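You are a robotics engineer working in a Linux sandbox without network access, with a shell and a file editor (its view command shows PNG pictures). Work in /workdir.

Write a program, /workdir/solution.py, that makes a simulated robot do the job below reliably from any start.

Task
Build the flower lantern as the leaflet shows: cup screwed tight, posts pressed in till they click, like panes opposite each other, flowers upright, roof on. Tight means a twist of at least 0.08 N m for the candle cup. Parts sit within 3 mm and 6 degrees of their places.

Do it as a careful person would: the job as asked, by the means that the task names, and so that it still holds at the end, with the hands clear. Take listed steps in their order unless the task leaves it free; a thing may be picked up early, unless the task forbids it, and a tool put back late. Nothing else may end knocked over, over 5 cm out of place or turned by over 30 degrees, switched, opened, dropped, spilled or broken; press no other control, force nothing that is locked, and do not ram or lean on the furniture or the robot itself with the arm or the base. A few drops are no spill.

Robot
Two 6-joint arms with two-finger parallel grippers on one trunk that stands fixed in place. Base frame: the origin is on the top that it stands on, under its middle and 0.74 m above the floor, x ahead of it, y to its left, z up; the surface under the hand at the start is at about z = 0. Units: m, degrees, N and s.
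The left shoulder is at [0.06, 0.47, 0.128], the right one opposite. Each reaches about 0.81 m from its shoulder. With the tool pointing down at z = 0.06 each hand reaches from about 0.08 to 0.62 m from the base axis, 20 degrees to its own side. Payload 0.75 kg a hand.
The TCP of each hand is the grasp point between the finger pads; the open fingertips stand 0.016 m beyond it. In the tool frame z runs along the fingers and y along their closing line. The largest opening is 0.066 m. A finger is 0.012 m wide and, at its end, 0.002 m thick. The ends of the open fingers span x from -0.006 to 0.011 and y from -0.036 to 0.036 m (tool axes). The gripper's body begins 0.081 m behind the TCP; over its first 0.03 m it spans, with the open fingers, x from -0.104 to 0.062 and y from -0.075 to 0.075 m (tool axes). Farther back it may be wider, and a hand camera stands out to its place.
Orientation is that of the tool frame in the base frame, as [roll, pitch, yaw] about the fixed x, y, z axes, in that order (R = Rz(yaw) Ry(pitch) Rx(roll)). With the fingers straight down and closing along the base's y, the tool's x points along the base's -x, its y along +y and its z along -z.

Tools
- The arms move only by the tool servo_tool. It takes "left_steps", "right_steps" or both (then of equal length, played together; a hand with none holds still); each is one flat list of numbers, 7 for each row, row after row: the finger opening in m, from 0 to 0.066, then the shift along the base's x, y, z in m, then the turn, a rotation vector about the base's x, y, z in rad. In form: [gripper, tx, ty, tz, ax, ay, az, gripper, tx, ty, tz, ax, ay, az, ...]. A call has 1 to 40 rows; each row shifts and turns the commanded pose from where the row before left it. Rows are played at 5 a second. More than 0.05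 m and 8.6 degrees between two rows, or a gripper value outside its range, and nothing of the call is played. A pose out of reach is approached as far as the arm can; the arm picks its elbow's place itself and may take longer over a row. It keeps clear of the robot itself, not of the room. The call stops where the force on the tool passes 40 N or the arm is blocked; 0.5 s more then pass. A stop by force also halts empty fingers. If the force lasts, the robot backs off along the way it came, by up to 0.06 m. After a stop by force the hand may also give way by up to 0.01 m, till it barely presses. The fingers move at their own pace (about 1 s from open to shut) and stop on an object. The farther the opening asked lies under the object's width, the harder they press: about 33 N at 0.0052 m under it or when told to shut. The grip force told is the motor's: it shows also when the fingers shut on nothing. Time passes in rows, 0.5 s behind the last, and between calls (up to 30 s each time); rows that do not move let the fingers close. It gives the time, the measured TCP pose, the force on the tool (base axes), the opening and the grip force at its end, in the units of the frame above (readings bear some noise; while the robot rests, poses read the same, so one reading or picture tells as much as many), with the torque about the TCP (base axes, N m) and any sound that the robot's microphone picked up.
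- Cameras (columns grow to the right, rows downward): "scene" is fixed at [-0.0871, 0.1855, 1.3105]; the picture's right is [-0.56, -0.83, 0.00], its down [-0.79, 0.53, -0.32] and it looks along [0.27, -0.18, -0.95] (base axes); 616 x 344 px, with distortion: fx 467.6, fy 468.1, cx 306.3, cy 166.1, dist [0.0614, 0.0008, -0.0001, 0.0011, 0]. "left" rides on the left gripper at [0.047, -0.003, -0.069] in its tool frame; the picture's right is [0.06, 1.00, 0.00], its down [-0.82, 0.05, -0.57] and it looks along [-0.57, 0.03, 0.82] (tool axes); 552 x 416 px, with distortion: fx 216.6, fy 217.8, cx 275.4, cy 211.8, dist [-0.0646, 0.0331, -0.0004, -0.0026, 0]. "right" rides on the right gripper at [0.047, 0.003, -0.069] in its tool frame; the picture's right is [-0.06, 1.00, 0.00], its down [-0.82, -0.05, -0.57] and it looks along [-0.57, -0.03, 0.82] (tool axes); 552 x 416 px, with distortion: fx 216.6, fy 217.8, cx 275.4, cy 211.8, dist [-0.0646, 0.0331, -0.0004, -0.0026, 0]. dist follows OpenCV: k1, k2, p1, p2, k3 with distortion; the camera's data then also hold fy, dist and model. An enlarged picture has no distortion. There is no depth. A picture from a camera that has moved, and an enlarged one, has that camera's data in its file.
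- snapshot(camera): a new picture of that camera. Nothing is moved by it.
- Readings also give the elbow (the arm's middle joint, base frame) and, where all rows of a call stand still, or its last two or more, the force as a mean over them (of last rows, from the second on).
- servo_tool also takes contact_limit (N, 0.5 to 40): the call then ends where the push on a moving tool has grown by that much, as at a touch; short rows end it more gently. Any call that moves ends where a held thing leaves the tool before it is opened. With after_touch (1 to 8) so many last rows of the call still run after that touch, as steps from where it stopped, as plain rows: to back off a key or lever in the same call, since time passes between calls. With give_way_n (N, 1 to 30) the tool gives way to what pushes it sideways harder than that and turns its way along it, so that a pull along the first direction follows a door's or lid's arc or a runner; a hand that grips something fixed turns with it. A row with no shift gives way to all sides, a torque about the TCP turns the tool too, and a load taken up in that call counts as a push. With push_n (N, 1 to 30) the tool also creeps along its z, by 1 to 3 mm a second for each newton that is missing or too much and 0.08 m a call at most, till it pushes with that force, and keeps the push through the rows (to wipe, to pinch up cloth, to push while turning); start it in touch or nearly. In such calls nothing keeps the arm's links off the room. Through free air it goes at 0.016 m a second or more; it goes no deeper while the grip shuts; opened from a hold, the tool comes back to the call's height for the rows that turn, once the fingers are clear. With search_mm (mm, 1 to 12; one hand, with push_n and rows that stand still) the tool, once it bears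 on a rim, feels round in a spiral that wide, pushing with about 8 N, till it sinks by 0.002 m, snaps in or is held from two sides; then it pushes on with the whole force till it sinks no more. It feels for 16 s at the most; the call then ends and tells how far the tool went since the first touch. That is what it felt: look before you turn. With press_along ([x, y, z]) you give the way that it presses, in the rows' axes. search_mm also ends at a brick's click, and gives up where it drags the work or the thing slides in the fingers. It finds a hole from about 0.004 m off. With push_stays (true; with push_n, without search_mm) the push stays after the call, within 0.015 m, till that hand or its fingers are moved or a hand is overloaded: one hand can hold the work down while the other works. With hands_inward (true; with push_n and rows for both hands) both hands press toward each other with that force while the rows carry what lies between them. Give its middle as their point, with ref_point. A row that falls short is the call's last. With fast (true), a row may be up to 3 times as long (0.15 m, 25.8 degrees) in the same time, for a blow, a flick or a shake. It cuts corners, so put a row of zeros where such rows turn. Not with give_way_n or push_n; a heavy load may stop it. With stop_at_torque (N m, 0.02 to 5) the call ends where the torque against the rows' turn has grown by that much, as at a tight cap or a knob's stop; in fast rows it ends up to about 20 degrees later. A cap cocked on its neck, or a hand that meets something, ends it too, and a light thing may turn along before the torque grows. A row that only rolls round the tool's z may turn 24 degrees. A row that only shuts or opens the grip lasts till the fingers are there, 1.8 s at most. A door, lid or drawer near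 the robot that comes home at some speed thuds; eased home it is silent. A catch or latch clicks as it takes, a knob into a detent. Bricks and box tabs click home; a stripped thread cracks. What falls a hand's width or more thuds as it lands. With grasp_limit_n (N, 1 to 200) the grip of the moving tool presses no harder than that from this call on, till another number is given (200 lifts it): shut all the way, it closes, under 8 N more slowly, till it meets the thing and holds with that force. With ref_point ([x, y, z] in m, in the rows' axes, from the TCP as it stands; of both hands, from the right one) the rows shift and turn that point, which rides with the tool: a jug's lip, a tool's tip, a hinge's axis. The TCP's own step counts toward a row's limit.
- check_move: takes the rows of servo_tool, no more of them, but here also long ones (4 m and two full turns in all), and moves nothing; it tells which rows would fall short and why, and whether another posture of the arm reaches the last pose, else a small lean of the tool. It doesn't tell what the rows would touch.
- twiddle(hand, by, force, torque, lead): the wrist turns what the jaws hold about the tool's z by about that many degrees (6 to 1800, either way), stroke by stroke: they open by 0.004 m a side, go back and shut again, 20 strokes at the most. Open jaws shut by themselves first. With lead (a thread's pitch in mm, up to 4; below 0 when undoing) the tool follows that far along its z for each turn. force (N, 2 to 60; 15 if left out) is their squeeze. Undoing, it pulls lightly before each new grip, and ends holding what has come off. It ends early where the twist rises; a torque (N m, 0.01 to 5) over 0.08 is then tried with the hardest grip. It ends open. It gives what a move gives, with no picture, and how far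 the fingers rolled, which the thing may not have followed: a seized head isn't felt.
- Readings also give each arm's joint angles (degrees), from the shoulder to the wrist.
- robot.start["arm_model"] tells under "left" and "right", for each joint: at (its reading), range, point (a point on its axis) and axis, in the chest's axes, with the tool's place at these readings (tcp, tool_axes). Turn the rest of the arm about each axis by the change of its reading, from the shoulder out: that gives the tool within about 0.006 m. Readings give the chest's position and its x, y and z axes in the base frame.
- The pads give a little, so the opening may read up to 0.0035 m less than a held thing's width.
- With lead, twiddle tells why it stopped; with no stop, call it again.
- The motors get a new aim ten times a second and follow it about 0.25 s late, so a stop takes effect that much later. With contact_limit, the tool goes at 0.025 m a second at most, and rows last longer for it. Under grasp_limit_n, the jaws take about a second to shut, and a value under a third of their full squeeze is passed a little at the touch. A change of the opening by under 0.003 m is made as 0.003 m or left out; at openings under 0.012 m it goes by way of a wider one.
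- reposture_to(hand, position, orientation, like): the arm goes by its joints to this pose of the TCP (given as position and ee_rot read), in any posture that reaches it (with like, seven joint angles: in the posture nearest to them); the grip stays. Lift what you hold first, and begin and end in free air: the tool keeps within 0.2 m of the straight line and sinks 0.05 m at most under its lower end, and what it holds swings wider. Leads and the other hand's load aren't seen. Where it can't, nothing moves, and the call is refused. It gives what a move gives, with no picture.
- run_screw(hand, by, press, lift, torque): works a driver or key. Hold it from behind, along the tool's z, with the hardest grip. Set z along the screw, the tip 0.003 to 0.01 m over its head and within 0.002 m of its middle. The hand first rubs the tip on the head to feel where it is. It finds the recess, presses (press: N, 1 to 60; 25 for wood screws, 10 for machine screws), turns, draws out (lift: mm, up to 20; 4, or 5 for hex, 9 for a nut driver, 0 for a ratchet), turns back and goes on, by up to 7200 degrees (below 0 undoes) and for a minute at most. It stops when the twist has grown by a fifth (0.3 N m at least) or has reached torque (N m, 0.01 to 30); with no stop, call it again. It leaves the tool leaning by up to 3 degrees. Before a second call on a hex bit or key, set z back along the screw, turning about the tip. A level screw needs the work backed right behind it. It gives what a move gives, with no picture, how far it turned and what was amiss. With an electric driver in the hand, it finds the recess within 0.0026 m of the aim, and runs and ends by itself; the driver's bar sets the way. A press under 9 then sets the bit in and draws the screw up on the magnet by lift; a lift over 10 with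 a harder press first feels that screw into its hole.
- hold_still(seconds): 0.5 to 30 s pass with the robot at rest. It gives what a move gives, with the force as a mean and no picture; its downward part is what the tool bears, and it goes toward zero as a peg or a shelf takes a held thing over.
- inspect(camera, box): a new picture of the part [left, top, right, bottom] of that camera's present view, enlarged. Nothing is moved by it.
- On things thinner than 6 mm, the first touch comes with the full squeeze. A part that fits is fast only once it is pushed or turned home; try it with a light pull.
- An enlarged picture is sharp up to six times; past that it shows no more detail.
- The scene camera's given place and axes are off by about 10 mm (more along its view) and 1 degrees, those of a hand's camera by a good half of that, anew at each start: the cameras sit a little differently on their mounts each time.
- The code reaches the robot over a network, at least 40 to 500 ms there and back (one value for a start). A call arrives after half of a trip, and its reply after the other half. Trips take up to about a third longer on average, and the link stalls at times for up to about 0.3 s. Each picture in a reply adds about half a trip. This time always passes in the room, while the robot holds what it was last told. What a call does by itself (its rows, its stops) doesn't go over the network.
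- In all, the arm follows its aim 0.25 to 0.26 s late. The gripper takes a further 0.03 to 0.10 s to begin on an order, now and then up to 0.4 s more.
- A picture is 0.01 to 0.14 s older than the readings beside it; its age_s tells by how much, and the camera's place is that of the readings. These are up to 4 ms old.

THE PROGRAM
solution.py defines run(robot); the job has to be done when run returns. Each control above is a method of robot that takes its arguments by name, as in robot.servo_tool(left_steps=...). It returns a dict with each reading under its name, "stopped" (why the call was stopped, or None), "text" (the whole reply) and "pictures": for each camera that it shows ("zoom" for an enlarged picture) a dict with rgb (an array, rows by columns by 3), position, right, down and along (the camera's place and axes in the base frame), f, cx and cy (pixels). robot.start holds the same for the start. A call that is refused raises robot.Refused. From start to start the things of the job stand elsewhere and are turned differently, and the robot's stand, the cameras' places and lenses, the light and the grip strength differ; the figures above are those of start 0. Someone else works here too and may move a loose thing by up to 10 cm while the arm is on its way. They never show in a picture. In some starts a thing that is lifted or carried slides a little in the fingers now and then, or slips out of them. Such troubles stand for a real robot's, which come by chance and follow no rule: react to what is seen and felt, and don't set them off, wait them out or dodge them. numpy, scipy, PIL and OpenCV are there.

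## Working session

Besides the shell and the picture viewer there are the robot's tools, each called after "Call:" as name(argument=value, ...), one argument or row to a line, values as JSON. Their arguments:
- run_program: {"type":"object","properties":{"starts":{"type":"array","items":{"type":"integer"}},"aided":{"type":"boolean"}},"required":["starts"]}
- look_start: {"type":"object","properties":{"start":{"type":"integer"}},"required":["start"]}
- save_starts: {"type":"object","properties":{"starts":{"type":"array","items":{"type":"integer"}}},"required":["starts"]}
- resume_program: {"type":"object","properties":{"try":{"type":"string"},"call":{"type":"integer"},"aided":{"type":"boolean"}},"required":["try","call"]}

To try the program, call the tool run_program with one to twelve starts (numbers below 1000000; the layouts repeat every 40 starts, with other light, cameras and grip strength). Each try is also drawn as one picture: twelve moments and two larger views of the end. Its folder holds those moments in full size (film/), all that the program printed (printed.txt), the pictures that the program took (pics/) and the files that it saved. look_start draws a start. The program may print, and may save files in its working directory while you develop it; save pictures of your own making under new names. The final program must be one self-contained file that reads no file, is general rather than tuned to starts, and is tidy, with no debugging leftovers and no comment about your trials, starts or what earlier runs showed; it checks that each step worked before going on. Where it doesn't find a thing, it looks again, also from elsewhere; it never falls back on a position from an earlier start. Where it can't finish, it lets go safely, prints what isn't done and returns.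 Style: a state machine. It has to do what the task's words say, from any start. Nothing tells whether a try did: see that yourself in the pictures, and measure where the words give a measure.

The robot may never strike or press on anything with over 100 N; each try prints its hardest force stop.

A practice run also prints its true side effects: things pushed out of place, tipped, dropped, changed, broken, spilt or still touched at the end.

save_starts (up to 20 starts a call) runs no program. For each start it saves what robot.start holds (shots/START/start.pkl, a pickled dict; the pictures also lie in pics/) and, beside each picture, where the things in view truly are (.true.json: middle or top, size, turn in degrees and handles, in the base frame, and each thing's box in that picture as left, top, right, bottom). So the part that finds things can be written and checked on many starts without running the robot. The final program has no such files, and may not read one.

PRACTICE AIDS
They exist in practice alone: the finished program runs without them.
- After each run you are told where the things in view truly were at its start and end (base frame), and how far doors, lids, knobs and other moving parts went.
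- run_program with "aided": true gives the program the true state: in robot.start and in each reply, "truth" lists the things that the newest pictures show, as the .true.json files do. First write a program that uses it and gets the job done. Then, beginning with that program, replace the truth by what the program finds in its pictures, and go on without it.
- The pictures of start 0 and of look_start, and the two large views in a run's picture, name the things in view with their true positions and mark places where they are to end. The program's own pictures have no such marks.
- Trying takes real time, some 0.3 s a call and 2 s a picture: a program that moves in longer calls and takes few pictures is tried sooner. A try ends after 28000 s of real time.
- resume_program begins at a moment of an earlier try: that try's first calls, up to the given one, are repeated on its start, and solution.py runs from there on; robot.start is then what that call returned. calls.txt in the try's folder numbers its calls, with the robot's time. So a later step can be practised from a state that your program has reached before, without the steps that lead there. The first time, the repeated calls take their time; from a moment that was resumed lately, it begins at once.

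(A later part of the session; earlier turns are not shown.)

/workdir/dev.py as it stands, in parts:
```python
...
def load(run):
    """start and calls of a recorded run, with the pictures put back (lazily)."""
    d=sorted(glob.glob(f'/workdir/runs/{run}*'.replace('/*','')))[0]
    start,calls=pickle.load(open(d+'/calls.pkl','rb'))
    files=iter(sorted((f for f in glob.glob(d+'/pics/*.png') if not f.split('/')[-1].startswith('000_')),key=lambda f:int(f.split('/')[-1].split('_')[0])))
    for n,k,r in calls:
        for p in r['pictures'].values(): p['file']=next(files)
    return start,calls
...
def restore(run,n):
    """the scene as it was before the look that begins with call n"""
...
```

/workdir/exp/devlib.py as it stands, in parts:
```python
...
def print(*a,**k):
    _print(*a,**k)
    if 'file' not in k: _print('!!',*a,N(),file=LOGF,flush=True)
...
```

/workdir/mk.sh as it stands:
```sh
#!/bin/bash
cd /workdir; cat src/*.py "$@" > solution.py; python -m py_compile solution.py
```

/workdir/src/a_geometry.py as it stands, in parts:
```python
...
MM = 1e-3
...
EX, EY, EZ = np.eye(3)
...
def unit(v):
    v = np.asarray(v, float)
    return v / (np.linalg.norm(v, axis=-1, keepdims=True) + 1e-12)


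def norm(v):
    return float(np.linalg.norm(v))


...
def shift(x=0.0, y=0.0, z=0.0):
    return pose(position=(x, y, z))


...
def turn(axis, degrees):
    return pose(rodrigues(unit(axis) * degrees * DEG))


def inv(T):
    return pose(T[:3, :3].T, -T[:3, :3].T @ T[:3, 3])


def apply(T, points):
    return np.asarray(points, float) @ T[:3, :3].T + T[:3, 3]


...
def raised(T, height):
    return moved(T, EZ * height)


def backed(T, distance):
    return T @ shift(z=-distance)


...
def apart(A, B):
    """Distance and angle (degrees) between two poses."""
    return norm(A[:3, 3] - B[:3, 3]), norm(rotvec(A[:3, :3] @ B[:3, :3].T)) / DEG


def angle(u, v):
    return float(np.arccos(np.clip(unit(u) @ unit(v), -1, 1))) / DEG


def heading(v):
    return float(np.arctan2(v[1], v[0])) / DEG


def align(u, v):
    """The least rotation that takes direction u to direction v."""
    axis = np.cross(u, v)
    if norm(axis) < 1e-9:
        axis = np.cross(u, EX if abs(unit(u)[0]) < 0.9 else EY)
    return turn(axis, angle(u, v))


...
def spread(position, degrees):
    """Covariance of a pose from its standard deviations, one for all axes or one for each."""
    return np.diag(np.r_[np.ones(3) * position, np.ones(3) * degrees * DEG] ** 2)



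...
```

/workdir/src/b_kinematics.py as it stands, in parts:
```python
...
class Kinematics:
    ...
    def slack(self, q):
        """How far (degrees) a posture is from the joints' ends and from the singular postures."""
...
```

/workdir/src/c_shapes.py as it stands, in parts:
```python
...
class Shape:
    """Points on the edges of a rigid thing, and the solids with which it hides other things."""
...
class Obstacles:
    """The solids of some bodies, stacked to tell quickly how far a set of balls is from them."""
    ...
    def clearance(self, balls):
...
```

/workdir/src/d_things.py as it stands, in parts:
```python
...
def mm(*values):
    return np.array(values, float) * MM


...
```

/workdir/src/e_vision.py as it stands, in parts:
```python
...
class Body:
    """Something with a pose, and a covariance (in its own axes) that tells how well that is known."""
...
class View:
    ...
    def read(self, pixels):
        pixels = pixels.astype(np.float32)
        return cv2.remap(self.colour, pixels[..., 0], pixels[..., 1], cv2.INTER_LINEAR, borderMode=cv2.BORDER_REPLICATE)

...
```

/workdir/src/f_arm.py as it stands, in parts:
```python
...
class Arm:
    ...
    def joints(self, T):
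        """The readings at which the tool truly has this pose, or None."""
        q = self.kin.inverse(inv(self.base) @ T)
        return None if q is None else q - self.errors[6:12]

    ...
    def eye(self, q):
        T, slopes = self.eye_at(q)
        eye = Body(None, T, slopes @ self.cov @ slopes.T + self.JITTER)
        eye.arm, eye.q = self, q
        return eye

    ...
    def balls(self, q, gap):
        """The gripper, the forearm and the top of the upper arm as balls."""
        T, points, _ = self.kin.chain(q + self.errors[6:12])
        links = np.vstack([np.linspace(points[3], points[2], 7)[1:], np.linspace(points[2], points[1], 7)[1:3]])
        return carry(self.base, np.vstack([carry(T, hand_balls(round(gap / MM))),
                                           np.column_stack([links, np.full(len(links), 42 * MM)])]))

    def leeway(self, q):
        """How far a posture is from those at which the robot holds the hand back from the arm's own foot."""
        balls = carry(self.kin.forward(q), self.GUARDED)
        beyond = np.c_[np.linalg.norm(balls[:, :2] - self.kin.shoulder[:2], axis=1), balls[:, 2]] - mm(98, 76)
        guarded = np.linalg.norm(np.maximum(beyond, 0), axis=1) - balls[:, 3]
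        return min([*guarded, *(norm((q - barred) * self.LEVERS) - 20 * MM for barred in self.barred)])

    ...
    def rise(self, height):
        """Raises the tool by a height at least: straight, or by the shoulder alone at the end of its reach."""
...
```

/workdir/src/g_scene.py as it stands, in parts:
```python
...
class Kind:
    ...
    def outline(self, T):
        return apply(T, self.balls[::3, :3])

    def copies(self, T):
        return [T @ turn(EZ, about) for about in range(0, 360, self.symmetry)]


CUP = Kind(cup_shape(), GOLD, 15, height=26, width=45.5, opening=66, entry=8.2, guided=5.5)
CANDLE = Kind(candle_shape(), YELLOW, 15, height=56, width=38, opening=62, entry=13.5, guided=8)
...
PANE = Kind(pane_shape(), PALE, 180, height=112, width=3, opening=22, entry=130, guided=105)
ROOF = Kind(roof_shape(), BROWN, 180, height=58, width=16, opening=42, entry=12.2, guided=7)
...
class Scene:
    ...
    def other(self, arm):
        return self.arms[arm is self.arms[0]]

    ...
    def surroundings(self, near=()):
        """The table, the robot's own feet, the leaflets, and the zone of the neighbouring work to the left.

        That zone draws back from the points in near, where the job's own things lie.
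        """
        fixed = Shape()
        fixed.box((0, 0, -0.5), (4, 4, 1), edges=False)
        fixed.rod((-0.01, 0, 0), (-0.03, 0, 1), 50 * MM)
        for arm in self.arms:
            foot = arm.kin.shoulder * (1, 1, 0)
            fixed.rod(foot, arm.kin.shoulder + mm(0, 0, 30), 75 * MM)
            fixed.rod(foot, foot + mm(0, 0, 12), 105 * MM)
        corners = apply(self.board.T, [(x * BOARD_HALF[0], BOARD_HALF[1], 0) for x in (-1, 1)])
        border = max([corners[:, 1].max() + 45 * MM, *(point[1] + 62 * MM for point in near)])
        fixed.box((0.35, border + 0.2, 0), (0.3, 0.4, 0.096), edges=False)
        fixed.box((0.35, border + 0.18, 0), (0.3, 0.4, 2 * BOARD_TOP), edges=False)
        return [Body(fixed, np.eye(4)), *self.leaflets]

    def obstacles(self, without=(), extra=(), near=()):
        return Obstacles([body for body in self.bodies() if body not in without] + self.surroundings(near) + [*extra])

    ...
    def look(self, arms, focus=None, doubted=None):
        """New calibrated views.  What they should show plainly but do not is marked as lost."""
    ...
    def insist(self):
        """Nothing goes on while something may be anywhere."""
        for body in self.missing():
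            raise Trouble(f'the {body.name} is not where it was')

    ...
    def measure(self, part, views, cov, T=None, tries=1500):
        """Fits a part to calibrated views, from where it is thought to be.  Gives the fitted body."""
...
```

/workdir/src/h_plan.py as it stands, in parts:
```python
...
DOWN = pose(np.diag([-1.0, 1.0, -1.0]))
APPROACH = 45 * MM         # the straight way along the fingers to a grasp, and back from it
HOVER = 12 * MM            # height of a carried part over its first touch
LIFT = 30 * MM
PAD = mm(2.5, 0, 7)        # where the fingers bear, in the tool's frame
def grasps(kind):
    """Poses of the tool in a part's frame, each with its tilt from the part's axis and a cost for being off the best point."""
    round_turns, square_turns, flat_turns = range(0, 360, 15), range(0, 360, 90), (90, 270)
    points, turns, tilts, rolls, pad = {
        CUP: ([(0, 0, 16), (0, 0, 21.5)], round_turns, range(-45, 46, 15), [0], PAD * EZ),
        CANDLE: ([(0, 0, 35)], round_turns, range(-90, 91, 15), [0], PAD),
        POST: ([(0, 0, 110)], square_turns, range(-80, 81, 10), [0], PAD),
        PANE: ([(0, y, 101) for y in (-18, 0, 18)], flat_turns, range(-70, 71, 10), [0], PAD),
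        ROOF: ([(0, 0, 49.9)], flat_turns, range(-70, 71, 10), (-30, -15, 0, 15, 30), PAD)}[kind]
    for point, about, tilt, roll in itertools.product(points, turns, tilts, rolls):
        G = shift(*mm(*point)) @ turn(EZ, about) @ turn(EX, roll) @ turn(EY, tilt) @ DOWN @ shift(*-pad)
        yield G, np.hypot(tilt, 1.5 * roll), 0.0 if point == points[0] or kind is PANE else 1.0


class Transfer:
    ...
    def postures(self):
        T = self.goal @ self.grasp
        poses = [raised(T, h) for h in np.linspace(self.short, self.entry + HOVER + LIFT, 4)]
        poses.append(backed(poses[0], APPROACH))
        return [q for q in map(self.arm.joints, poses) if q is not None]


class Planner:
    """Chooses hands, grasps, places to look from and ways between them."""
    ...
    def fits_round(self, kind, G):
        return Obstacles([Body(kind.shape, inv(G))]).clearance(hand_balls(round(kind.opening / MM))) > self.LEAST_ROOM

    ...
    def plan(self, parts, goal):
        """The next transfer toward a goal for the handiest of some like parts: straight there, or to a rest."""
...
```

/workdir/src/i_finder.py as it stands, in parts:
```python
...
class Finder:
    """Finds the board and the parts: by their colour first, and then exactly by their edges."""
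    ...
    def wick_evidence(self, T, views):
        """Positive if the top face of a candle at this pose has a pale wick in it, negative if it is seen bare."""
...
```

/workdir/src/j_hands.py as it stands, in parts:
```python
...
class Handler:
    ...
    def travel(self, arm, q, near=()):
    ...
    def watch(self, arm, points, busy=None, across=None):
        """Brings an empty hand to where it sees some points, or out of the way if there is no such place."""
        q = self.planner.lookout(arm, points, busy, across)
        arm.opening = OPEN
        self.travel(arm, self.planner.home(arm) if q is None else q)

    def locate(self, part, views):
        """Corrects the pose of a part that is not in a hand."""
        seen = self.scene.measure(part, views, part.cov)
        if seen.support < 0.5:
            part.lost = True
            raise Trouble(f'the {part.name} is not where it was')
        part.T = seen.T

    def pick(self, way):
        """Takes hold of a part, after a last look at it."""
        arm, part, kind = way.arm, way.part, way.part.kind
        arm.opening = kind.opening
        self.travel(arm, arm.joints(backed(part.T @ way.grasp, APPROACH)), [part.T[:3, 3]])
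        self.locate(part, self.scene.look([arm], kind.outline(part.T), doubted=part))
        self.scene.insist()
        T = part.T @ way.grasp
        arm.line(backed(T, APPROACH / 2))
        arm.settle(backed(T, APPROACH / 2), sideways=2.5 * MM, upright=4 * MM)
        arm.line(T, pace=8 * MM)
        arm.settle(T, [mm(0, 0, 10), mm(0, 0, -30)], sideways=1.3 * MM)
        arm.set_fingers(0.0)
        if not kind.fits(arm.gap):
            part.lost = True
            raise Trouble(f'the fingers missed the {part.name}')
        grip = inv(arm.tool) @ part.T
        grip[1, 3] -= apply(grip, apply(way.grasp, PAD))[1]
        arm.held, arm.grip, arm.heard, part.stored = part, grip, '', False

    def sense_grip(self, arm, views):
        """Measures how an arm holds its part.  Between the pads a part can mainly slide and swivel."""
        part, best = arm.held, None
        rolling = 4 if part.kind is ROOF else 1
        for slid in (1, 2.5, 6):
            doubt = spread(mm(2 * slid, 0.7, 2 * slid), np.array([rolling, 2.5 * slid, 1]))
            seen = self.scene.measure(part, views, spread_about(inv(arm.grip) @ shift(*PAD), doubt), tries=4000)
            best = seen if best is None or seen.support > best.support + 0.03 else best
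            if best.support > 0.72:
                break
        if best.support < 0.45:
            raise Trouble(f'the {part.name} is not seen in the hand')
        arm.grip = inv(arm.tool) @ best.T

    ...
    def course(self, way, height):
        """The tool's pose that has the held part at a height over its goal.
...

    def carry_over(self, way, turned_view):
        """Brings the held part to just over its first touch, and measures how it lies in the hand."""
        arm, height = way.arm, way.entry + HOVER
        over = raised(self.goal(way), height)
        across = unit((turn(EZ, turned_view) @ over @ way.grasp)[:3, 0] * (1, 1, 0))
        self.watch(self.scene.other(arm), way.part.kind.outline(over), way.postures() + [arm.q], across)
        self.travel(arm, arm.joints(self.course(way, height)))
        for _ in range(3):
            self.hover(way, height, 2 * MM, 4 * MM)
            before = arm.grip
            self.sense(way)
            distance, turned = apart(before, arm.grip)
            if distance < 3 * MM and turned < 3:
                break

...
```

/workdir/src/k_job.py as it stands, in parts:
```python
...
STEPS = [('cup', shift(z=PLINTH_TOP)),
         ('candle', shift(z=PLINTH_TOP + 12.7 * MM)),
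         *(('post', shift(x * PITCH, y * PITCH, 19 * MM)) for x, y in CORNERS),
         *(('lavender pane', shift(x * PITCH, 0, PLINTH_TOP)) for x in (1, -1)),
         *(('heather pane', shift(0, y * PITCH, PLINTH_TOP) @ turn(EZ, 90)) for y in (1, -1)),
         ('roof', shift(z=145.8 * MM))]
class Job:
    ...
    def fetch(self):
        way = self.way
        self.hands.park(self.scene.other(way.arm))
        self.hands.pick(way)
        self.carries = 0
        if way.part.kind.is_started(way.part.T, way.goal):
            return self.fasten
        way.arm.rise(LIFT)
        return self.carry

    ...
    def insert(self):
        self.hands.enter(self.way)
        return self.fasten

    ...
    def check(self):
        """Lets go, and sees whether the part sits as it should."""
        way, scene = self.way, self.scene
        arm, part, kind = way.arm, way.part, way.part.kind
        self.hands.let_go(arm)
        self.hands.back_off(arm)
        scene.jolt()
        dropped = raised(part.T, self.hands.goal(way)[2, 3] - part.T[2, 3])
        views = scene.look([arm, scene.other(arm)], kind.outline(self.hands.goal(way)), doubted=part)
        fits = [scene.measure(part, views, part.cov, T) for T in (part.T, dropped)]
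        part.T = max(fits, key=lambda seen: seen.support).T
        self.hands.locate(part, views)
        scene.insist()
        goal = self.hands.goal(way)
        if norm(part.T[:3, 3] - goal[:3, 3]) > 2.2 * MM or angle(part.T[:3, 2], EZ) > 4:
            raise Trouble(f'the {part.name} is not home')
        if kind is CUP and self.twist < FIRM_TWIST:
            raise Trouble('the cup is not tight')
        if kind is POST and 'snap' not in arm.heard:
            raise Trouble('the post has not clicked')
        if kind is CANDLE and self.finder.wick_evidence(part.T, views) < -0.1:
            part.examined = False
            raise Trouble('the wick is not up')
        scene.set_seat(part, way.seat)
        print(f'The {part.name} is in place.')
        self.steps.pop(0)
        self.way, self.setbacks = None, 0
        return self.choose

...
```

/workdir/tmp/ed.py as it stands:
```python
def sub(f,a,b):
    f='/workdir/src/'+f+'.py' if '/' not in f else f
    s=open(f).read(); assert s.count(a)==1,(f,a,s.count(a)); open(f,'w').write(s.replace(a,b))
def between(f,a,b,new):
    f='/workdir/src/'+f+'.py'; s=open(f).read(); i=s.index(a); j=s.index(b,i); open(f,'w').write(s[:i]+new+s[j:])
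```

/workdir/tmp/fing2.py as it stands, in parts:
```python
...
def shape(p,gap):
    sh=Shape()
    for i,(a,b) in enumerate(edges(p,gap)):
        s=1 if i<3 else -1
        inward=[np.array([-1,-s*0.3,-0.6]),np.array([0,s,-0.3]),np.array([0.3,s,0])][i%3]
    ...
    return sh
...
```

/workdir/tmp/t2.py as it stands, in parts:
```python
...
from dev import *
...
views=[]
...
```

```bash
cd /workdir && sed -i "s|    f='/workdir/src/'+f+'.py'; s=open|    f='/workdir/src/'+f+'.py' if '/' not in f else f; s=open|" tmp/ed.py && python - <<'E'
s=open('/workdir/tmp/p1.py').read()
open('/workdir/tmp/p2.py','w').write(s[:s.index('# guard')]+s[s.index('# wick'):])
E
python tmp/p2.py; tail -8 src/g_scene.py; OMP_NUM_THREADS=1 python tmp/t2.py
```

```text
        body = Body(part.shape, part.T if T is None else T, cov)
        eyes = list(dict.fromkeys(view.eye for view in views)) if lenient else []
        fit = Fit([(view, body) for view in views], [body, *eyes], hiders, tries=tries)
        for eye, prior in zip(eyes, fit.prior[1:]):
            eye.T = prior
        body.cov = fit.covariance(body)
        body.support, body.count = fit.support[body], fit.count[body]
        return body
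[63, 68]
[267.  77.  11.] 0 4 -> [267.  77.  11.] 0 0.82 828 0.58
[258.  84.  14.] 44 4 -> [256.  82.  15.] 45 0.44 648 0.57
[170.  53.   4.] 41 2 -> [170.  54.   5.] 43 0.53 132 0.34
[162.  55.   6.] 38 2 -> [162.  56.   6.] 38 0.25 98 0.42
[168.  49.   7.] 43 2 -> [168.  51.   7.] 44 0.29 104 0.33
[145.  55.  17.] 92 2 -> [145.  55.  17.] 91 0.45 91 0.48
[267.  77.  11.] 1 4 -> [267.  77.  11.] 0 0.82 831 0.58
[256.  84.  14.] 49 4 -> [256.  84.  14.] 49 0.39 630 0.59
False
0.7272178636089318
```

```bash
cd /workdir && cat > tmp/chk2.py <<'E'
import sys,re; sys.path.insert(0,'/workdir')
from dev import *
for run in sys.argv[1:]:
    L=open(f'runs/{run}/log.txt').read(); S=pickle.load(open(f'runs/{run}/states.pkl','rb'))
    for m in re.finditer(r'^> check #(\d+)',L,re.M):
        first=min(k for k in S if k>=int(m[1]))+1
        sc,(arms,focus)=restore(run,first); sc.board.name='board'
        part=min((p for p in sc.parts if p.seat is None),key=lambda p:norm(p.T[:2,3]-sc.lantern.T[:2,3]))
        views=sc.look([sc.arms[i] for i in arms],focus,doubted=part)
        seats=[c for n,s in STEPS if n==part.name for c in part.kind.copies(sc.lantern.T@s)]
        goal=min(seats,key=lambda T:apart(T,part.T)[0]+apart(T,part.T)[1]*1e-4)
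        free=max([sc.measure(part,views,part.cov,T) for T in(part.T,raised(part.T,goal[2,3]-part.T[2,3]))],key=lambda s:s.support)
        o='%s #%d %-8s free %.2f/%d d%.1f'%(run[9:],first,part.name[:8],free.support,free.count,norm(free.T[:3,3]-goal[:3,3])*1e3)
        for off in((0,0,0),(0,0,-4),(4,0,0)):
            G=goal@shift(*mm(*off)); h=sc.measure(part,views,spread(0.5*MM,0.3),G,lenient=True)
            o+=' | %+.2f d%.1f'%(h.support-free.support,norm(h.T[:3,3]-G[:3,3])*1e3)
        if part.kind is CANDLE: o+=' wick %.2f'%Finder(sc,None).wick_evidence(free.T,views)
        print(o,flush=True)
E
export OMP_NUM_THREADS=1; (python tmp/chk2.py 020_start{2,6,0} > tmp/w1.txt 2>&1 &  python tmp/chk2.py 020_start{9,22,38} > tmp/w2.txt 2>&1; wait); cat tmp/w1.txt tmp/w2.txt | grep -v post; cat tmp/w1.txt tmp/w2.txt | grep post | head -8
```

```text
2 #236 cup      free 0.66/738 d0.7 | +0.04 d1.0 | -0.04 d0.6 | -0.11 d2.3
2 #284 candle   free 0.72/615 d1.0 | +0.04 d1.1 | +0.04 d3.6 | -0.03 d3.1 wick 0.69
2 #558 lavender free 0.86/289 d1.3 | +0.00 d0.2 | +0.05 d0.7 | -0.59 d2.1
2 #625 lavender free 0.96/256 d2.4 | -0.03 d0.1 | -0.08 d0.3 | -0.22 d1.5
2 #652 lavender free 0.99/233 d2.7 | +0.01 d0.1 | +0.00 d0.3 | -0.92 d0.2
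2 #676 lavender free 0.96/124 d4.2 | -0.01 d0.5 | +0.02 d0.1 | -0.67 d0.5
2 #760 lavender free 0.94/245 d1.7 | -0.01 d0.3 | -0.08 d0.2 | -0.39 d1.0
2 #824 heather  free 0.96/331 d0.9 | -0.00 d0.7 | -0.08 d0.6 | -0.36 d0.7
2 #888 heather  free 0.95/314 d0.8 | +0.00 d0.6 | -0.04 d0.6 | -0.53 d0.6
2 #947 roof     free 0.88/1561 d0.5 | -0.01 d0.4 | +0.00 d3.1 | -0.19 d1.1
6 #235 cup      free 0.67/818 d0.6 | +0.01 d0.7 | -0.21 d0.6 | -0.07 d2.2
6 #326 candle   free 0.73/616 d0.7 | +0.00 d0.7 | +0.01 d3.4 | -0.27 d2.0 wick 0.99
6 #770 lavender free 0.87/202 d2.7 | +0.04 d0.7 | +0.00 d0.4 | -0.11 d1.1
6 #795 lavender free 0.97/137 d3.0 | -0.02 d0.4 | -0.03 d0.4 | -0.02 d1.9
6 #856 lavender free 0.97/270 d2.0 | +0.01 d0.8 | -0.03 d0.3 | -0.22 d1.5
6 #926 heather  free 0.97/385 d0.5 | +0.00 d1.6 | -0.06 d2.0 | -0.70 d0.3
6 #991 heather  free 0.93/254 d0.8 | -0.01 d0.5 | -0.06 d1.0 | -0.00 d2.8
6 #1051 roof     free 0.84/1379 d0.3 | +0.01 d0.3 | +0.02 d2.7 | +0.02 d2.9
0 #189 cup      free 0.66/748 d0.7 | +0.02 d0.7 | -0.12 d1.0 | -0.19 d1.7
0 #255 candle   free 0.66/528 d0.9 | +0.04 d0.9 | -0.13 d1.7 | -0.26 d1.2 wick 0.43
0 #522 lavender free 0.96/319 d0.7 | +0.01 d2.1 | -0.02 d2.8 | -0.53 d1.1
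0 #613 lavender free 0.99/314 d1.6 | +0.00 d1.9 | -0.04 d2.1 | -0.63 d1.1
0 #689 heather  free 0.96/184 d0.5 | +0.00 d1.2 | +0.02 d2.3 | -0.13 d1.3
0 #752 heather  free 0.93/368 d0.4 | +0.01 d1.8 | -0.26 d2.0 | -0.07 d1.1
0 #812 roof     free 0.78/1610 d0.6 | +0.02 d0.5 | +0.03 d3.3 | +0.04 d2.6
9 #229 cup      free 0.68/732 d1.0 | +0.04 d0.7 | -0.11 d0.9 | -0.14 d2.2
9 #325 candle   free 0.73/609 d1.0 | +0.02 d0.9 | +0.03 d3.7 | -0.47 d1.6 wick 1.00
9 #622 lavender free 0.73/300 d3.6 | +0.02 d0.4 | +0.15 d0.4 | +0.05 d2.0
9 #779 lavender free 0.99/259 d1.5 | +0.00 d1.1 | +0.00 d1.9 | -0.94 d0.2
9 #840 lavender free 0.98/363 d1.5 | -0.00 d1.5 | -0.04 d1.7 | -0.06 d1.5
9 #911 heather  free 0.99/388 d0.9 | -0.00 d1.6 | -0.06 d1.9 | -0.10 d2.2
9 #976 heather  free 0.96/302 d1.5 | -0.04 d0.5 | -0.11 d0.9 | -0.03 d2.1
9 #1032 roof     free 0.85/1574 d0.7 | -0.01 d0.4 | +0.00 d2.9 | -0.20 d2.3
22 #207 cup      free 0.70/729 d0.9 | -0.00 d0.4 | -0.09 d0.5 | -0.14 d2.3
22 #270 candle   free 0.70/585 d0.8 | +0.04 d0.7 | -0.09 d1.6 | +0.04 d2.4 wick 0.00
22 #302 candle   free 0.82/329 d1.1 | -0.02 d0.5 | -0.03 d2.7 | -0.40 d2.3 wick 0.40
22 #630 lavender free 0.87/151 d3.9 | -0.10 d0.4 | +0.00 d0.4 | -0.15 d1.1
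22 #652 lavender free 0.95/134 d2.4 | +0.01 d0.1 | -0.01 d0.3 | -0.01 d2.3
22 #686 lavender free 0.96/126 d1.9 | +0.01 d0.2 | +0.01 d0.2 | -0.61 d0.8
22 #791 lavender free 0.96/305 d1.9 | -0.01 d0.4 | -0.10 d0.1 | -0.03 d1.9
22 #860 heather  free 0.96/343 d0.6 | -0.00 d0.7 | -0.17 d0.6 | -0.21 d2.2
22 #924 heather  free 0.95/314 d0.9 | +0.00 d0.5 | -0.09 d0.6 | -0.20 d1.2
22 #994 roof     free 0.81/1498 d0.6 | -0.02 d0.5 | -0.01 d3.1 | -0.01 d3.2
38 #179 cup      free 0.70/719 d0.6 | -0.01 d0.3 | -0.04 d0.9 | -0.27 d1.1
38 #228 candle   free 0.68/540 d0.9 | +0.04 d1.2 | +0.05 d3.7 | -0.40 d1.6 wick 1.35
38 #527 lavender free 0.92/290 d0.5 | -0.00 d0.1 | -0.00 d0.6 | -0.50 d0.6
38 #588 lavender free 0.97/293 d0.7 | +0.00 d0.2 | -0.08 d0.2 | -0.01 d1.6
38 #647 heather  free 0.95/163 d1.7 | +0.01 d0.2 | +0.01 d1.0 | -0.48 d0.9
38 #709 heather  free 0.95/291 d1.1 | -0.01 d0.2 | -0.14 d0.5 | -0.01 d2.6
38 #760 roof     free 0.89/1391 d0.6 | -0.02 d0.5 | -0.05 d3.0 | +0.00 d2.4
2 #327 post     free 0.91/606 d0.3 | +0.04 d0.3 | +0.01 d2.2 | -0.15 d1.3
2 #384 post     free 0.95/872 d0.0 | +0.00 d0.3 | -0.04 d0.7 | -0.26 d0.8
2 #437 post     free 0.94/722 d0.3 | +0.01 d0.4 | -0.08 d0.5 | -0.40 d1.2
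2 #485 post     free 0.87/765 d0.4 | -0.00 d0.7 | -0.08 d1.6 | -0.28 d0.6
6 #370 post     free 0.91/725 d0.5 | -0.00 d0.5 | -0.06 d0.4 | -0.27 d1.0
6 #424 post     free 0.95/756 d0.5 | +0.01 d0.2 | -0.08 d1.0 | -0.29 d1.3
6 #598 post     free 0.94/710 d0.5 | +0.01 d0.5 | -0.01 d2.2 | -0.25 d1.2
6 #676 post     free 0.97/785 d0.4 | +0.00 d0.2 | -0.08 d0.7 | -0.43 d1.3
```

```bash
cd /workdir && sed -i 's/for off in((0,0,0),(0,0,-4),(4,0,0)):/for off in((0,0,0),(0,0,-6),(0,0,-10),(6,0,0)):/; s/spread(0.5\*MM,0.3),G/spread(mm(0.4,0.01,0.7),0.3),G/; s/^        views=sc.look/        if part.kind is not PANE: continue\n        views=sc.look/' tmp/chk2.py; export OMP_NUM_THREADS=1; (python tmp/chk2.py 020_start{2,6,0} > tmp/w1.txt 2>&1 &  python tmp/chk2.py 020_start{9,22,38} > tmp/w2.txt 2>&1; wait); cat tmp/w1.txt tmp/w2.txt | cut -d' ' -f1,2,5- 
```

```text
2 #558 0.86/289 d1.3 | +0.05 d1.0 | +0.05 d2.1 | -0.30 d0.4 | -0.73 d0.3
2 #625 0.96/256 d2.4 | -0.00 d0.8 | -0.11 d0.9 | -0.46 d0.3 | -0.66 d0.3
2 #652 0.99/233 d2.7 | +0.01 d0.1 | +0.00 d0.4 | +0.00 d0.5 | -0.92 d0.3
2 #676 0.96/124 d4.2 | -0.01 d0.4 | +0.02 d0.2 | +0.03 d0.2 | -0.62 d0.7
2 #760 0.94/245 d1.7 | -0.01 d0.7 | -0.08 d0.9 | -0.48 d0.3 | -0.72 d0.3
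2 #824 free 0.96/331 d0.9 | -0.00 d0.8 | -0.08 d1.8 | -0.43 d0.2 | -0.36 d1.7
2 #888 free 0.95/314 d0.8 | +0.00 d0.8 | -0.05 d1.9 | -0.43 d0.2 | -0.49 d0.9
6 #770 0.87/202 d2.7 | +0.04 d1.0 | -0.02 d1.1 | -0.43 d0.4 | -0.71 d0.5
6 #795 0.97/137 d3.0 | -0.01 d0.2 | -0.01 d1.0 | -0.16 d0.6 | -0.81 d0.4
6 #856 0.97/270 d2.0 | +0.01 d1.2 | -0.04 d0.8 | -0.29 d0.4 | -0.91 d0.2
6 #926 free 0.97/385 d0.5 | +0.01 d2.4 | -0.06 d4.0 | -0.61 d1.3 | -0.71 d1.2
6 #991 free 0.93/254 d0.8 | -0.01 d0.6 | -0.30 d0.3 | -0.30 d0.5 | -0.75 d1.9
0 #522 0.96/319 d0.7 | +0.00 d3.1 | -0.01 d5.1 | -0.63 d0.6 | -0.89 d0.7
0 #613 0.99/314 d1.6 | +0.00 d2.9 | -0.04 d4.0 | -0.60 d0.9 | -0.94 d0.7
0 #689 free 0.96/184 d0.5 | +0.00 d1.8 | -0.32 d3.0 | -0.53 d0.5 | -0.86 d0.1
0 #752 free 0.93/368 d0.4 | +0.02 d2.8 | -0.29 d3.9 | -0.58 d0.6 | -0.81 d0.9
9 #622 0.73/300 d3.6 | +0.02 d0.6 | +0.14 d1.5 | -0.27 d0.3 | -0.39 d1.6
9 #779 0.99/259 d1.5 | +0.00 d1.8 | -0.24 d2.3 | -0.50 d1.9 | -0.77 d0.5
9 #840 0.98/363 d1.5 | +0.00 d2.3 | -0.04 d3.4 | -0.45 d0.2 | -0.88 d0.9
9 #911 free 0.99/388 d0.9 | -0.00 d2.4 | -0.06 d3.8 | -0.46 d2.4 | -0.72 d0.6
9 #976 free 0.96/302 d1.5 | -0.05 d0.1 | -0.34 d0.3 | -0.35 d0.2 | -0.81 d1.1
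22 #630 0.87/151 d3.9 | -0.11 d0.4 | -0.00 d1.2 | -0.47 d0.5 | -0.75 d0.5
22 #652 0.95/134 d2.4 | +0.01 d0.1 | -0.01 d0.6 | -0.14 d0.4 | -0.67 d0.6
22 #686 0.96/126 d1.9 | +0.01 d0.2 | +0.01 d0.4 | -0.10 d0.3 | -0.83 d0.2
22 #791 0.96/305 d1.9 | -0.01 d0.4 | -0.10 d0.9 | -0.44 d0.2 | -0.93 d0.3
22 #860 free 0.96/343 d0.6 | +0.00 d0.9 | -0.17 d1.8 | -0.45 d0.2 | -0.78 d1.1
22 #924 free 0.95/314 d0.9 | +0.00 d0.5 | -0.09 d1.7 | -0.41 d0.1 | -0.70 d1.5
38 #527 0.92/290 d0.5 | -0.00 d0.1 | -0.00 d1.7 | -0.37 d0.4 | -0.77 d0.4
38 #588 0.97/293 d0.7 | +0.00 d0.2 | -0.09 d0.9 | -0.09 d2.3 | -0.87 d0.9
38 #647 free 0.95/163 d1.7 | +0.01 d0.3 | -0.34 d1.2 | -0.45 d0.3 | -0.79 d0.9
38 #709 free 0.95/291 d1.1 | -0.01 d0.2 | -0.15 d1.6 | -0.42 d0.2 | -0.72 d1.1
```

```bash
cd /workdir && cat > tmp/p3.py <<'E'
import sys; sys.path.insert(0,'/workdir/tmp')
from ed import *
sub('j_hands',"""    def pick(self, way):
""",'''    def locate_released(self, way, views):
        """Finds a part that has been let go at its goal, or above it to slide the rest."""
        part, goal = way.part, self.goal(way)
        above = part.T[2, 3] - goal[2, 3]
        fits = [self.scene.measure(part, views, part.cov, T) for T in (part.T, raised(part.T, -above))]
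        seen = max(fits, key=lambda fit: fit.support)
        part.T = seen.T
        if part.kind is PANE and above < way.short + 4 * MM:
            # The grooves hide a pane's sides, so only its face and its top can be held against the goal.
            grooved = self.scene.measure(part, views, spread(0.3 * MM, 0.2), goal, lenient=True)
            if grooved.support > max(seen.support - 0.15, 0.6):
                part.T = goal
                return
        self.locate(part, views)

    def pick(self, way):
''')
between('j_hands','    def carry_over(self, way, turned_view):',"        self.travel(arm, arm.joints(self.course(way, height)))",'''    def watch_goal(self, way, height, turned_view=0):
        """Brings the other hand to where it sees the part at a height over its goal, from the side."""
        over = raised(self.goal(way), height)
        across = unit((turn(EZ, turned_view) @ over @ way.grasp)[:3, 0] * (1, 1, 0))
        self.watch(self.scene.other(way.arm), way.part.kind.outline(over), way.postures() + [way.arm.q], across)

    def carry_over(self, way, turned_view):
        """Brings the held part to just over its first touch, and measures how it lies in the hand."""
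        arm, height = way.arm, way.entry + HOVER
        self.watch_goal(way, height, turned_view)
''')
sub('k_job',"""            return self.fasten
        way.arm.rise(LIFT)""","""            self.hands.watch_goal(way, 0)
            return self.fasten
        way.arm.rise(LIFT)""")
between('k_job',"        dropped = raised(part.T","        scene.insist()\n        goal","""        views = scene.look([arm, scene.other(arm)], kind.outline(self.hands.goal(way)), doubted=part)
        self.hands.locate_released(way, views)
""")
sub('k_job',"views) < -0.1:","views) < -0.05:")
E
python tmp/p3.py; sed -i 's/spread(mm(0.4,0.01,0.7),0.3),G/spread(0.3*MM,0.2),G/' tmp/chk2.py;  export OMP_NUM_THREADS=1; (python tmp/chk2.py 020_start{2,6,0} > tmp/w1.txt 2>&1 &  python tmp/chk2.py 020_start{9,22,38} > tmp/w2.txt 2>&1; wait); cat tmp/w1.txt tmp/w2.txt | awk -F'|' '{print substr($2,2,5),substr($4,2,5)}' | tr '\n' ';'; cat tmp/plan1.py
```

```text
+0.08 -0.30;-0.00 -0.45;+0.01 +0.00;-0.01 +0.03;-0.01 -0.49;-0.01 -0.43;+0.00 -0.43;+0.05 -0.43;-0.01 -0.16;-0.00 -0.29;+0.00 -0.62;-0.01 -0.30;-0.00 -0.63;+0.00 -0.60;+0.02 -0.54;+0.01 -0.58;+0.02 -0.27;+0.00 -0.51;+0.00 -0.51;-0.00 -0.52;-0.05 -0.35;-0.10 -0.48;+0.01 -0.15;+0.01 -0.10;-0.01 -0.44;-0.00 -0.45;+0.00 -0.41;-0.01 -0.37;+0.00 -0.31;+0.01 -0.45;-0.01 -0.42;import sys,time; sys.path.insert(0,'/workdir')
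from dev import *
class R: pass
Arm.take_command=lambda s:None
def world(s):
    r=R(); r.start=pickle.load(open(f'/workdir/shots/{s}/start.pkl','rb')); T={}
    for f in glob.glob(f'/workdir/shots/{s}/pics/*.true.json'):
        for t in json.load(open(f))['things']: T[t['name']]=t
    sc=Scene(r); b=T.get('lantern plinth') or T['flower lantern work board']
    W=shift(*b['centre'][:2])@turn(EZ,b['yaw']+90)
    sc.board=Body(board_shape(),W); sc.lantern=Body(plinth_shape(),W,spread(MM,1))
    sc.parts=[Part(POST,'post',W@shift(*p,BOARD_TOP)) for p in RACK_PLACES]+[Part(PANE,n+' pane',W@shift(*p,BOARD_TOP)) for p,n in zip(STAND_PLACES,('lavender','heather','heather','lavender'))]
    for n,k,name in(('candle cup',CUP,'cup'),('beeswax candle',CANDLE,'candle'),('lantern roof',ROOF,'roof')):
        if n not in T: continue
        t=T[n]; c=t['centre']
        if k is CANDLE and t['tilt']>45: P=shift(*c)@turn(EZ,b['yaw']+90+(180 if FLIP else 0))@turn(EY,90)@shift(z=-0.032)
        elif k is CUP and t['tilt']>15:
            rel=apply(inv(W),c); out=180 if abs(rel[0])-.14>abs(rel[1])-.34 else 90
            P=shift(*c)@turn(EZ,b['yaw']+90+out)@turn(EY,t['tilt'])@shift(z=-0.013)
        else: P=shift(c[0],c[1],t['foot_top_z'][0])@turn(EZ,t['yaw']+90)
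        sc.parts.append(Part(k,name,P)); sc.parts[-1].store=None
    L=T.get('flower lantern leaflet',{'centre':[0.632,0.1,0]})['centre']
    sc.leaflets=[leaflet_body(L[0]+0.02,-1,1),leaflet_body(L[0]-0.105,L[1]-.235,L[1]+.222),leaflet_body(L[0]-0.105,max(L[1]+0.44,W[1,3]+.44),1)]
    return sc,W
FLIP=0
if __name__=='__main__':
  for s in map(int,sys.argv[2:]):
    FLIP=s%2
    sc,W=world(s); pl=Planner(sc); out=[]; t0=time.time()
    for name,seat in STEPS[:int(sys.argv[1])]:
        ps=[p for p in sc.parts if p.name==name and p.seat is None]
        if not ps: out.append('?'); continue
        txt=''
        for leg in range(4):
            way,direct=pl.plan(ps,W@seat)
            if way is None: txt+='NONE'+str((apply(inv(W),ps[0].T[:3,3])*1e3).round()); sc.set_seat(ps[0],seat); break
            txt+=f"{way.arm.hand[0]}{angle(way.grasp[:3,2],-EZ):.0f}"+(f"^{way.short/MM:.0f}" if way.short else '')+(f"({way.cost:.0f})" if way.cost>4 else '')
            way.part.T=way.goal
            if direct: sc.set_seat(way.part,seat); break
            txt+='>'
        out.append(txt)
    print(s,W[:2,3].round(2),round(heading(W[:3,0])),' '.join(out),round(time.time()-t0),flush=True)
```

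```bash
cd /workdir && export OMP_NUM_THREADS=1; ls shots | sort -n | tr '\n' ' '; (timeout 560 python tmp/plan1.py 11 $(seq 0 19) > tmp/w1.txt 2>&1 &  timeout 560 python tmp/plan1.py 11 $(seq 20 39) > tmp/w2.txt 2>&1; wait); cat tmp/w1.txt tmp/w2.txt
```

```text
0 1 2 3 4 5 6 7 8 9 10 11 12 13 14 15 16 17 18 19 20 21 22 23 24 25 26 27 28 29 30 31 32 33 34 35 36 37 38 39 0 [ 0.3  -0.03] -11 l0 l45 l30 l10 l10 l0 r20 r10 l30^8 r10 l20 2
1 [0.29 0.02] -5 l0 l0 l20 l0 l0 l0 r20^16 r20 l30 r20 l10 2
2 [ 0.34 -0.04] 8 l0>r0 l75(5) l30 l20 l10 l0 r30 r10 r30 r10 l20 7
3 [0.31 0.  ] 0 l0 l0 l20 l10 l0 l0 r30 r20 l30^8 r10 l10 2
4 [0.35 0.04] -2 l0 l45 l20 l10 l0 l0 r40^8 r30 l30 r40 l10 2
5 [0.31 0.  ] 0 l0 l15 l20 l10 l0 l0 r30 r20 l30^8 r10 l10 2
6 [ 0.36 -0.1 ] -4 l15>r0 l45 r50 l40 l30 l20 r10 r10 r20 r10 r25 9
7 [ 0.36 -0.05] 0 r0 l15 l40 l30 l20 l10 r30 r10 r40 r10 l25 2
8 [0.32 0.05] 9 l0 l0 l10 l0 l0 l0 l30^16 r30 l30 r30 l10 2
9 [ 0.32 -0.12] 0 l0>r0 r90(7)>r30 r40 l40 l30 l20 r10 r0 r10 r0 r20 25
10 [ 0.29 -0.06] 3 l15>r0 r0 l30 l20 l10 l0 r10 r10 r20 r0 l20 7
11 [ 0.37 -0.08] 0 l0>r0 r15 l50 l30 l30 l10 r20 r10 r30 r10 l33 9
12 [0.36 0.05] 0 l0 l90(9)>l30 l20 l10 l0 l0 r40^24 r30 l30 r40 l10 11
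13 [0.32 0.02] -2 l0 l15 l20 l10 l0 l0 r30 r20 l30 r20 l10 2
14 [0.37 0.07] 1 l0 l0 l20 l0 l0 l0 l30^16 r40 l20 r50^8 l10 2
15 [0.32 0.01] 1 l0 l0 l20 l10 l0 l0 r30 r20 l30^8 r20 l10 2
16 [ 0.31 -0.06] -4 l15>r0 l60(5)>r0 l40 l20 l20 l0 r10 r10 r30 r10 l25 13
17 [0.36 0.05] 0 l0 l15 l20 l10 l0 l0 r40^24 r30 l30 r40 l10 2
18 [ 0.37 -0.03] -1 l0>r0 l15 l40 l20 l20 l0 r30 r10^8 r50^8 r20 l25 6
19 [ 0.32 -0.06] 0 l0>r0 r15 l40 l20 l10 l0 r10^8 r10 r30 r10 l25 8
20 [0.31 0.  ] 0 l0 l0 l20 l10 l0 l0 r30 r20 l30^8 r10 l10 2
21 [0.36 0.11] 2 NONE[-144.  348.    6.] l0 l10 l0 l0 l0 l30 r40^8 l10 r60^16(5) l0 5
22 [ 0.32 -0.05] 0 r0 l75(6)>l30 l30 l20 l10 l0 r20 r10 r30 r10 l25 13
23 [ 0.31 -0.05] 2 l0>r0 l15 l30 l20 l10 l0 r20 r10 r30 r10 l20 8
24 [ 0.33 -0.01] 1 l0 l0 l20 l10 l0 l0 r30 r10 l40^8 r10 l20 2
25 [ 0.31 -0.1 ] 0 r0 r0 r40 l30 l20 l10 r10 r0 r10 r0 r25 2
26 [ 0.3  -0.07] 2 l15>r0 r0 l30 l30 l10 l0 r10 r10 r20 r0 l25 6
27 [0.31 0.  ] 1 l0 l0 l20 l10 l0 l0 r30 r20 l30^8 r10 l10 2
28 [ 0.35 -0.14] 2 l0>r0 l45 r40 r40 l40 l20 r10 r0 r10 r0 r20 11
29 [0.3  0.06] 4 l0 l15 l10 l0 l0 l0 l30 r30 l20 r30 l0 2
30 [ 0.36 -0.05] 0 r0 l15 l40 l30 l20 l10 r30 r10 r40 r10 l25 2
31 [ 0.27 -0.04] 2 l0 l15 l20 l20 l0 l0 r10 r10 r30 r10 l20 2
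32 [0.36 0.1 ] 0 l0 l0 l10 l0 l0 l0 l30 r40^8 l20 r60^16(5) l10 2
33 [ 0.36 -0.12] 0 l0>r0 l30 r50 l40 l30 l20 r10 r10 r20 r0 r25 9
34 [0.26 0.04] -1 l0 l0 l10 l0 l0 l0 r30 r20 l20 r20 l0 2
35 [0.36 0.  ] 0 l0 l15 l30 l20 l10 l0 r40 r20 l40^8 r20 l20 2
36 [ 0.29 -0.04] 1 l0 l15 l30 l20 l10 l0 r20 r10 r30 r10 l20 2
37 [ 0.33 -0.01] 1 l0 l0 l30 l20 l10 l0 r30 r10 r50^8 r10 l20 2
38 [0.31 0.05] 0 l0 l0 l10 l0 l0 l0 r40 r30 l20 r30 l10 2
39 [ 0.34 -0.08] -3 r0 l45 l50 l30 l20 l10 r10^8 r10 r30 r10 l30 2
```

```bash
cd /workdir && cat > tmp/t3.py <<'E'
import sys; sys.path.insert(0,'/workdir')
from dev import *
S=pickle.load(open('runs/020_start21/states.pkl','rb')); k=min(k for k in S if k>=70)+1
sc,_=restore('020_start21',k); part=sc.parts[-1]; print(apply(inv(sc.board.T),part.T[:3,3])*1e3,part.T[:3,2])
sc.leaflets=[]
pl=Planner(sc); a=sc.arms[0]; ob=sc.obstacles([part],near=[part.T[:3,3]]); res=[]
for G,tilt,cost in grasps(CUP):
    T=part.T@G
    poses=[backed(T, APPROACH), backed(T, APPROACH / 2), T, raised(T, LIFT)]; qs=[a.joints(x) for x in poses]
    sl=min(a.kin.slack(q) for q in qs)
    if sl<4: continue
    rooms=[min(Obstacles([b]).clearance(a.balls(q,0.066)) for q in qs)*1e3 for b in [sc.board,sc.parts[0],sc.surroundings([part.T[:3,3]])[0]]]
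    lee=min(a.leeway(q) for q in qs)*1e3
    res.append((min(*rooms,lee),tilt,cost,round(sl),np.round(rooms),round(lee),round(T[2,1],2),round(heading(T[:3,1])),round(angle(T[:3,2],-EZ)),pl.fits_round(CUP,G)))
for r in sorted(res,key=lambda r:-r[0])[:14]: print(r)
w,d=pl.plan([part],sc.lantern.T@STEPS[0][1]); print(w and (w.cost,d))
E
OMP_NUM_THREADS=1 python tmp/t3.py
```

```text
[-144.342  348.269    6.03 ] [-0.181  0.422  0.888]
(-3.4506065325384667, np.float64(45.0), 0.0, 23, array([21., -3., -3.]), 5, np.float64(0.32), -115, 31, True)
(-5.1085483315389, np.float64(45.0), 1.0, 23, array([31.,  2., -5.]), 3, np.float64(-0.32), 65, 31, True)
(-5.337605455593782, np.float64(45.0), 1.0, 23, array([25.,  1., -5.]), 3, np.float64(0.32), -115, 31, True)
(-5.78309724325584, np.float64(45.0), 1.0, 20, array([35., -6.,  3.]), -5, np.float64(-0.23), 50, 25, True)
(-6.608301689752335, np.float64(45.0), 0.0, 23, array([27., -3., -7.]), 5, np.float64(-0.32), 65, 31, True)
(-6.7580543066488445, np.float64(30.0), 1.0, 16, array([24., 23., -7.]), -2, np.float64(0.32), -115, 21, True)
(-7.132452579208456, np.float64(30.0), 1.0, 16, array([30., 20., -7.]), -2, np.float64(-0.32), 65, 21, True)
(-8.104868338794056, np.float64(45.0), 0.0, 20, array([31., -8.,  2.]), -3, np.float64(-0.23), 50, 25, True)
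(-8.513631883568005, np.float64(30.0), 0.0, 16, array([20., 21., -9.]), -3, np.float64(0.32), -115, 21, True)
(-8.971975640360599, np.float64(45.0), 1.0, 20, array([29., -9.,  6.]), -5, np.float64(0.23), -130, 25, True)
(-10.634039649326215, np.float64(30.0), 0.0, 16, array([ 26.,  19., -11.]), -3, np.float64(-0.32), 65, 21, True)
(-11.293746735898592, np.float64(45.0), 0.0, 20, array([ 26., -11.,   3.]), -3, np.float64(0.23), -130, 25, True)
(np.float64(-12.18075172640587), np.float64(30.0), 1.0, 14, array([28.,  6.,  1.]), -12, np.float64(0.23), -130, 14, True)
(np.float64(-12.180751726530193), np.float64(30.0), 1.0, 14, array([34., -8., -1.]), -12, np.float64(-0.23), 50, 14, True)
None
```

```bash
cd /workdir && cat > tmp/t3.py <<'E'
import sys; sys.path.insert(0,'/workdir')
from dev import *
S=pickle.load(open('runs/020_start21/states.pkl','rb')); k=min(k for k in S if k>=70)+1
sc,_=restore('020_start21',k); part=sc.parts[-1]; print(part.T[:3,3],sc.parts[0].T[:3,3],sc.arms[0].base)
sc.leaflets=[]
pl=Planner(sc); a=sc.arms[0]; res=[]
fx=sc.surroundings([part.T[:3,3]])[0]; foot=Shape(); foot.rods=fx.shape.rods; rest=Shape(); rest.boxes=fx.shape.boxes
Os=[Obstacles([b]) for b in [sc.board,sc.parts[0],sc.parts[1],Body(foot,np.eye(4)),Body(rest,np.eye(4))]]
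for pt,ab,tilt,roll in itertools.product([16,21.5],range(0,360,15),range(-45,46,15),(-30,-15,0,15,30)):
    G=shift(z=pt*MM)@turn(EZ,ab)@turn(EX,roll)@turn(EY,tilt)@DOWN@shift(z=-7*MM)
    T=part.T@G
    if abs(T[2,1])>0.4: continue
    poses=[backed(T, APPROACH), backed(T, APPROACH / 2), T, raised(T, LIFT)]; qs=[a.joints(x) for x in poses]
    sl=min(a.kin.slack(q) for q in qs)
    if sl<4: continue
    rooms=[min(O.clearance(a.balls(q,0.066)) for q in qs)*1e3 for O in Os]
    lee=min(a.leeway(q) for q in qs)*1e3
    res.append([round(min(*rooms,lee)),pt,tilt,roll,round(sl),np.round(rooms).tolist(),round(lee),round(float(T[2,1]),2),round(heading(T[:3,0])),round(angle(T[:3,2],-EZ)),pl.fits_round(CUP,G)])
for r in sorted(res,key=lambda r:-r[0])[:16]: print(r)
E
OMP_NUM_THREADS=1 python tmp/t3.py
```

```text
[0.207 0.468 0.006] [0.267 0.424 0.011] [[ 1.     0.022  0.002 -0.007]
 [-0.022  1.     0.002  0.019]
 [-0.002 -0.002  1.    -0.   ]
 [ 0.     0.     0.     1.   ]]
[-3, 16, -45, 0, 23, [21.0, -3.0, 15.0, 27.0, -3.0], 5, 0.32, -34, 31, True]
[-3, 21.5, 30, 15, 16, [18.0, 8.0, 15.0, 30.0, -3.0], 7, -0.15, 171, 19, True]
[-4, 16, 30, 15, 16, [14.0, 5.0, 13.0, 30.0, -4.0], 7, -0.15, 171, 19, True]
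[-4, 21.5, -30, -15, 9, [12.0, 4.0, 45.0, -4.0, -3.0], 7, 0.15, -9, 19, True]
[-4, 21.5, 30, 30, 16, [11.0, -3.0, -4.0, 29.0, 8.0], 8, 0.1, 179, 18, True]
[-5, 21.5, -45, 0, 23, [25.0, 1.0, 17.0, 29.0, -5.0], 3, 0.32, -34, 31, True]
[-6, 21.5, -45, -15, 8, [17.0, -6.0, 8.0, 22.0, 3.0], 6, 0.08, -22, 26, True]
[-7, 16, -30, -15, 8, [7.0, 2.0, 42.0, -7.0, -4.0], 7, 0.15, -9, 19, True]
[-7, 16, 30, 30, 16, [7.0, -6.0, -7.0, 30.0, 6.0], 7, 0.1, 179, 18, True]
[-7, 21.5, -30, 0, 16, [24.0, 23.0, 45.0, 19.0, -7.0], -2, 0.32, -28, 21, True]
[-7, 21.5, -30, -30, 13, [2.0, 6.0, 20.0, 21.0, -7.0], -7, -0.06, 39, 37, True]
[-7, 21.5, 30, 0, 16, [30.0, 20.0, -4.0, 25.0, -7.0], -2, -0.32, 152, 21, True]
[-7, 21.5, 15, 30, 11, [6.0, 7.0, 25.0, 18.0, 6.0], -7, 0.06, -169, 9, True]
[-7, 21.5, 30, 15, 18, [15.0, -5.0, 45.0, 28.0, -7.0], 8, -0.2, -176, 26, True]
[-8, 16, -45, -15, 8, [13.0, -8.0, 6.0, 20.0, 2.0], 8, 0.08, -22, 26, True]
[-8, 16, 15, 30, 11, [1.0, 5.0, 23.0, 19.0, 5.0], -8, 0.06, -169, 9, True]
```

```bash
cd /workdir && cat > tmp/p4.py <<'E'
import sys; sys.path.insert(0,'/workdir/tmp')
from ed import *
sub('h_plan',"round_turns, range(-45, 46, 15), [0], PAD * EZ)","round_turns, range(-45, 46, 15), (-15, 0, 15), PAD * EZ)")
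sub('g_scene',"point[1] + 62 * MM","point[1] + 70 * MM")
sub('j_hands',"""        grip = inv(arm.tool) @ part.T
        grip[1, 3] -=""","""        grip = inv(arm.tool) @ part.T
        if kind is CUP:    # the pads square it
            grip = shift(*PAD) @ align(grip[:3, 2], grip[:3, 2] * (1, 0, 1)) @ shift(*-PAD) @ grip
        grip[1, 3] -=""")
sub('j_hands',"""        rolling = 4 if part.kind is ROOF else 1
        for slid in (1, 2.5, 6):
""","""        for slid in (1, 2.5, 6):
            rolling = {ROOF: 4, CUP: slid}.get(part.kind, 1)
""")
E
python tmp/p4.py; sed -n 109,116p src/a_geometry.py; cat > tmp/t3.py <<'E'
import sys,time; sys.path.insert(0,'/workdir')
from dev import *
S=pickle.load(open('runs/020_start21/states.pkl','rb')); k=min(k for k in S if k>=70)+1
sc,_=restore('020_start21',k); part=sc.parts[-1]; sc.leaflets=[]; pl=Planner(sc); t=time.time()
w,d=pl.plan([part],sc.lantern.T@STEPS[0][1]); print(w and (w.cost,d,angle((part.T@w.grasp)[:3,2],-EZ),heading((part.T@w.grasp)[:3,0])),time.time()-t)
E
OMP_NUM_THREADS=1 python tmp/t3.py; ./mk.sh exp/devlib.py
```

```text
def align(u, v):
    """The least rotation that takes direction u to direction v."""
    axis = np.cross(u, v)
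    if norm(axis) < 1e-9:
        axis = np.cross(u, EX if abs(unit(u)[0]) < 0.9 else EY)
    return turn(axis, angle(u, v))


(np.float64(5.280710581195209), False, 18.729571592695315, 171.34627328933212) 7.500971078872681
```

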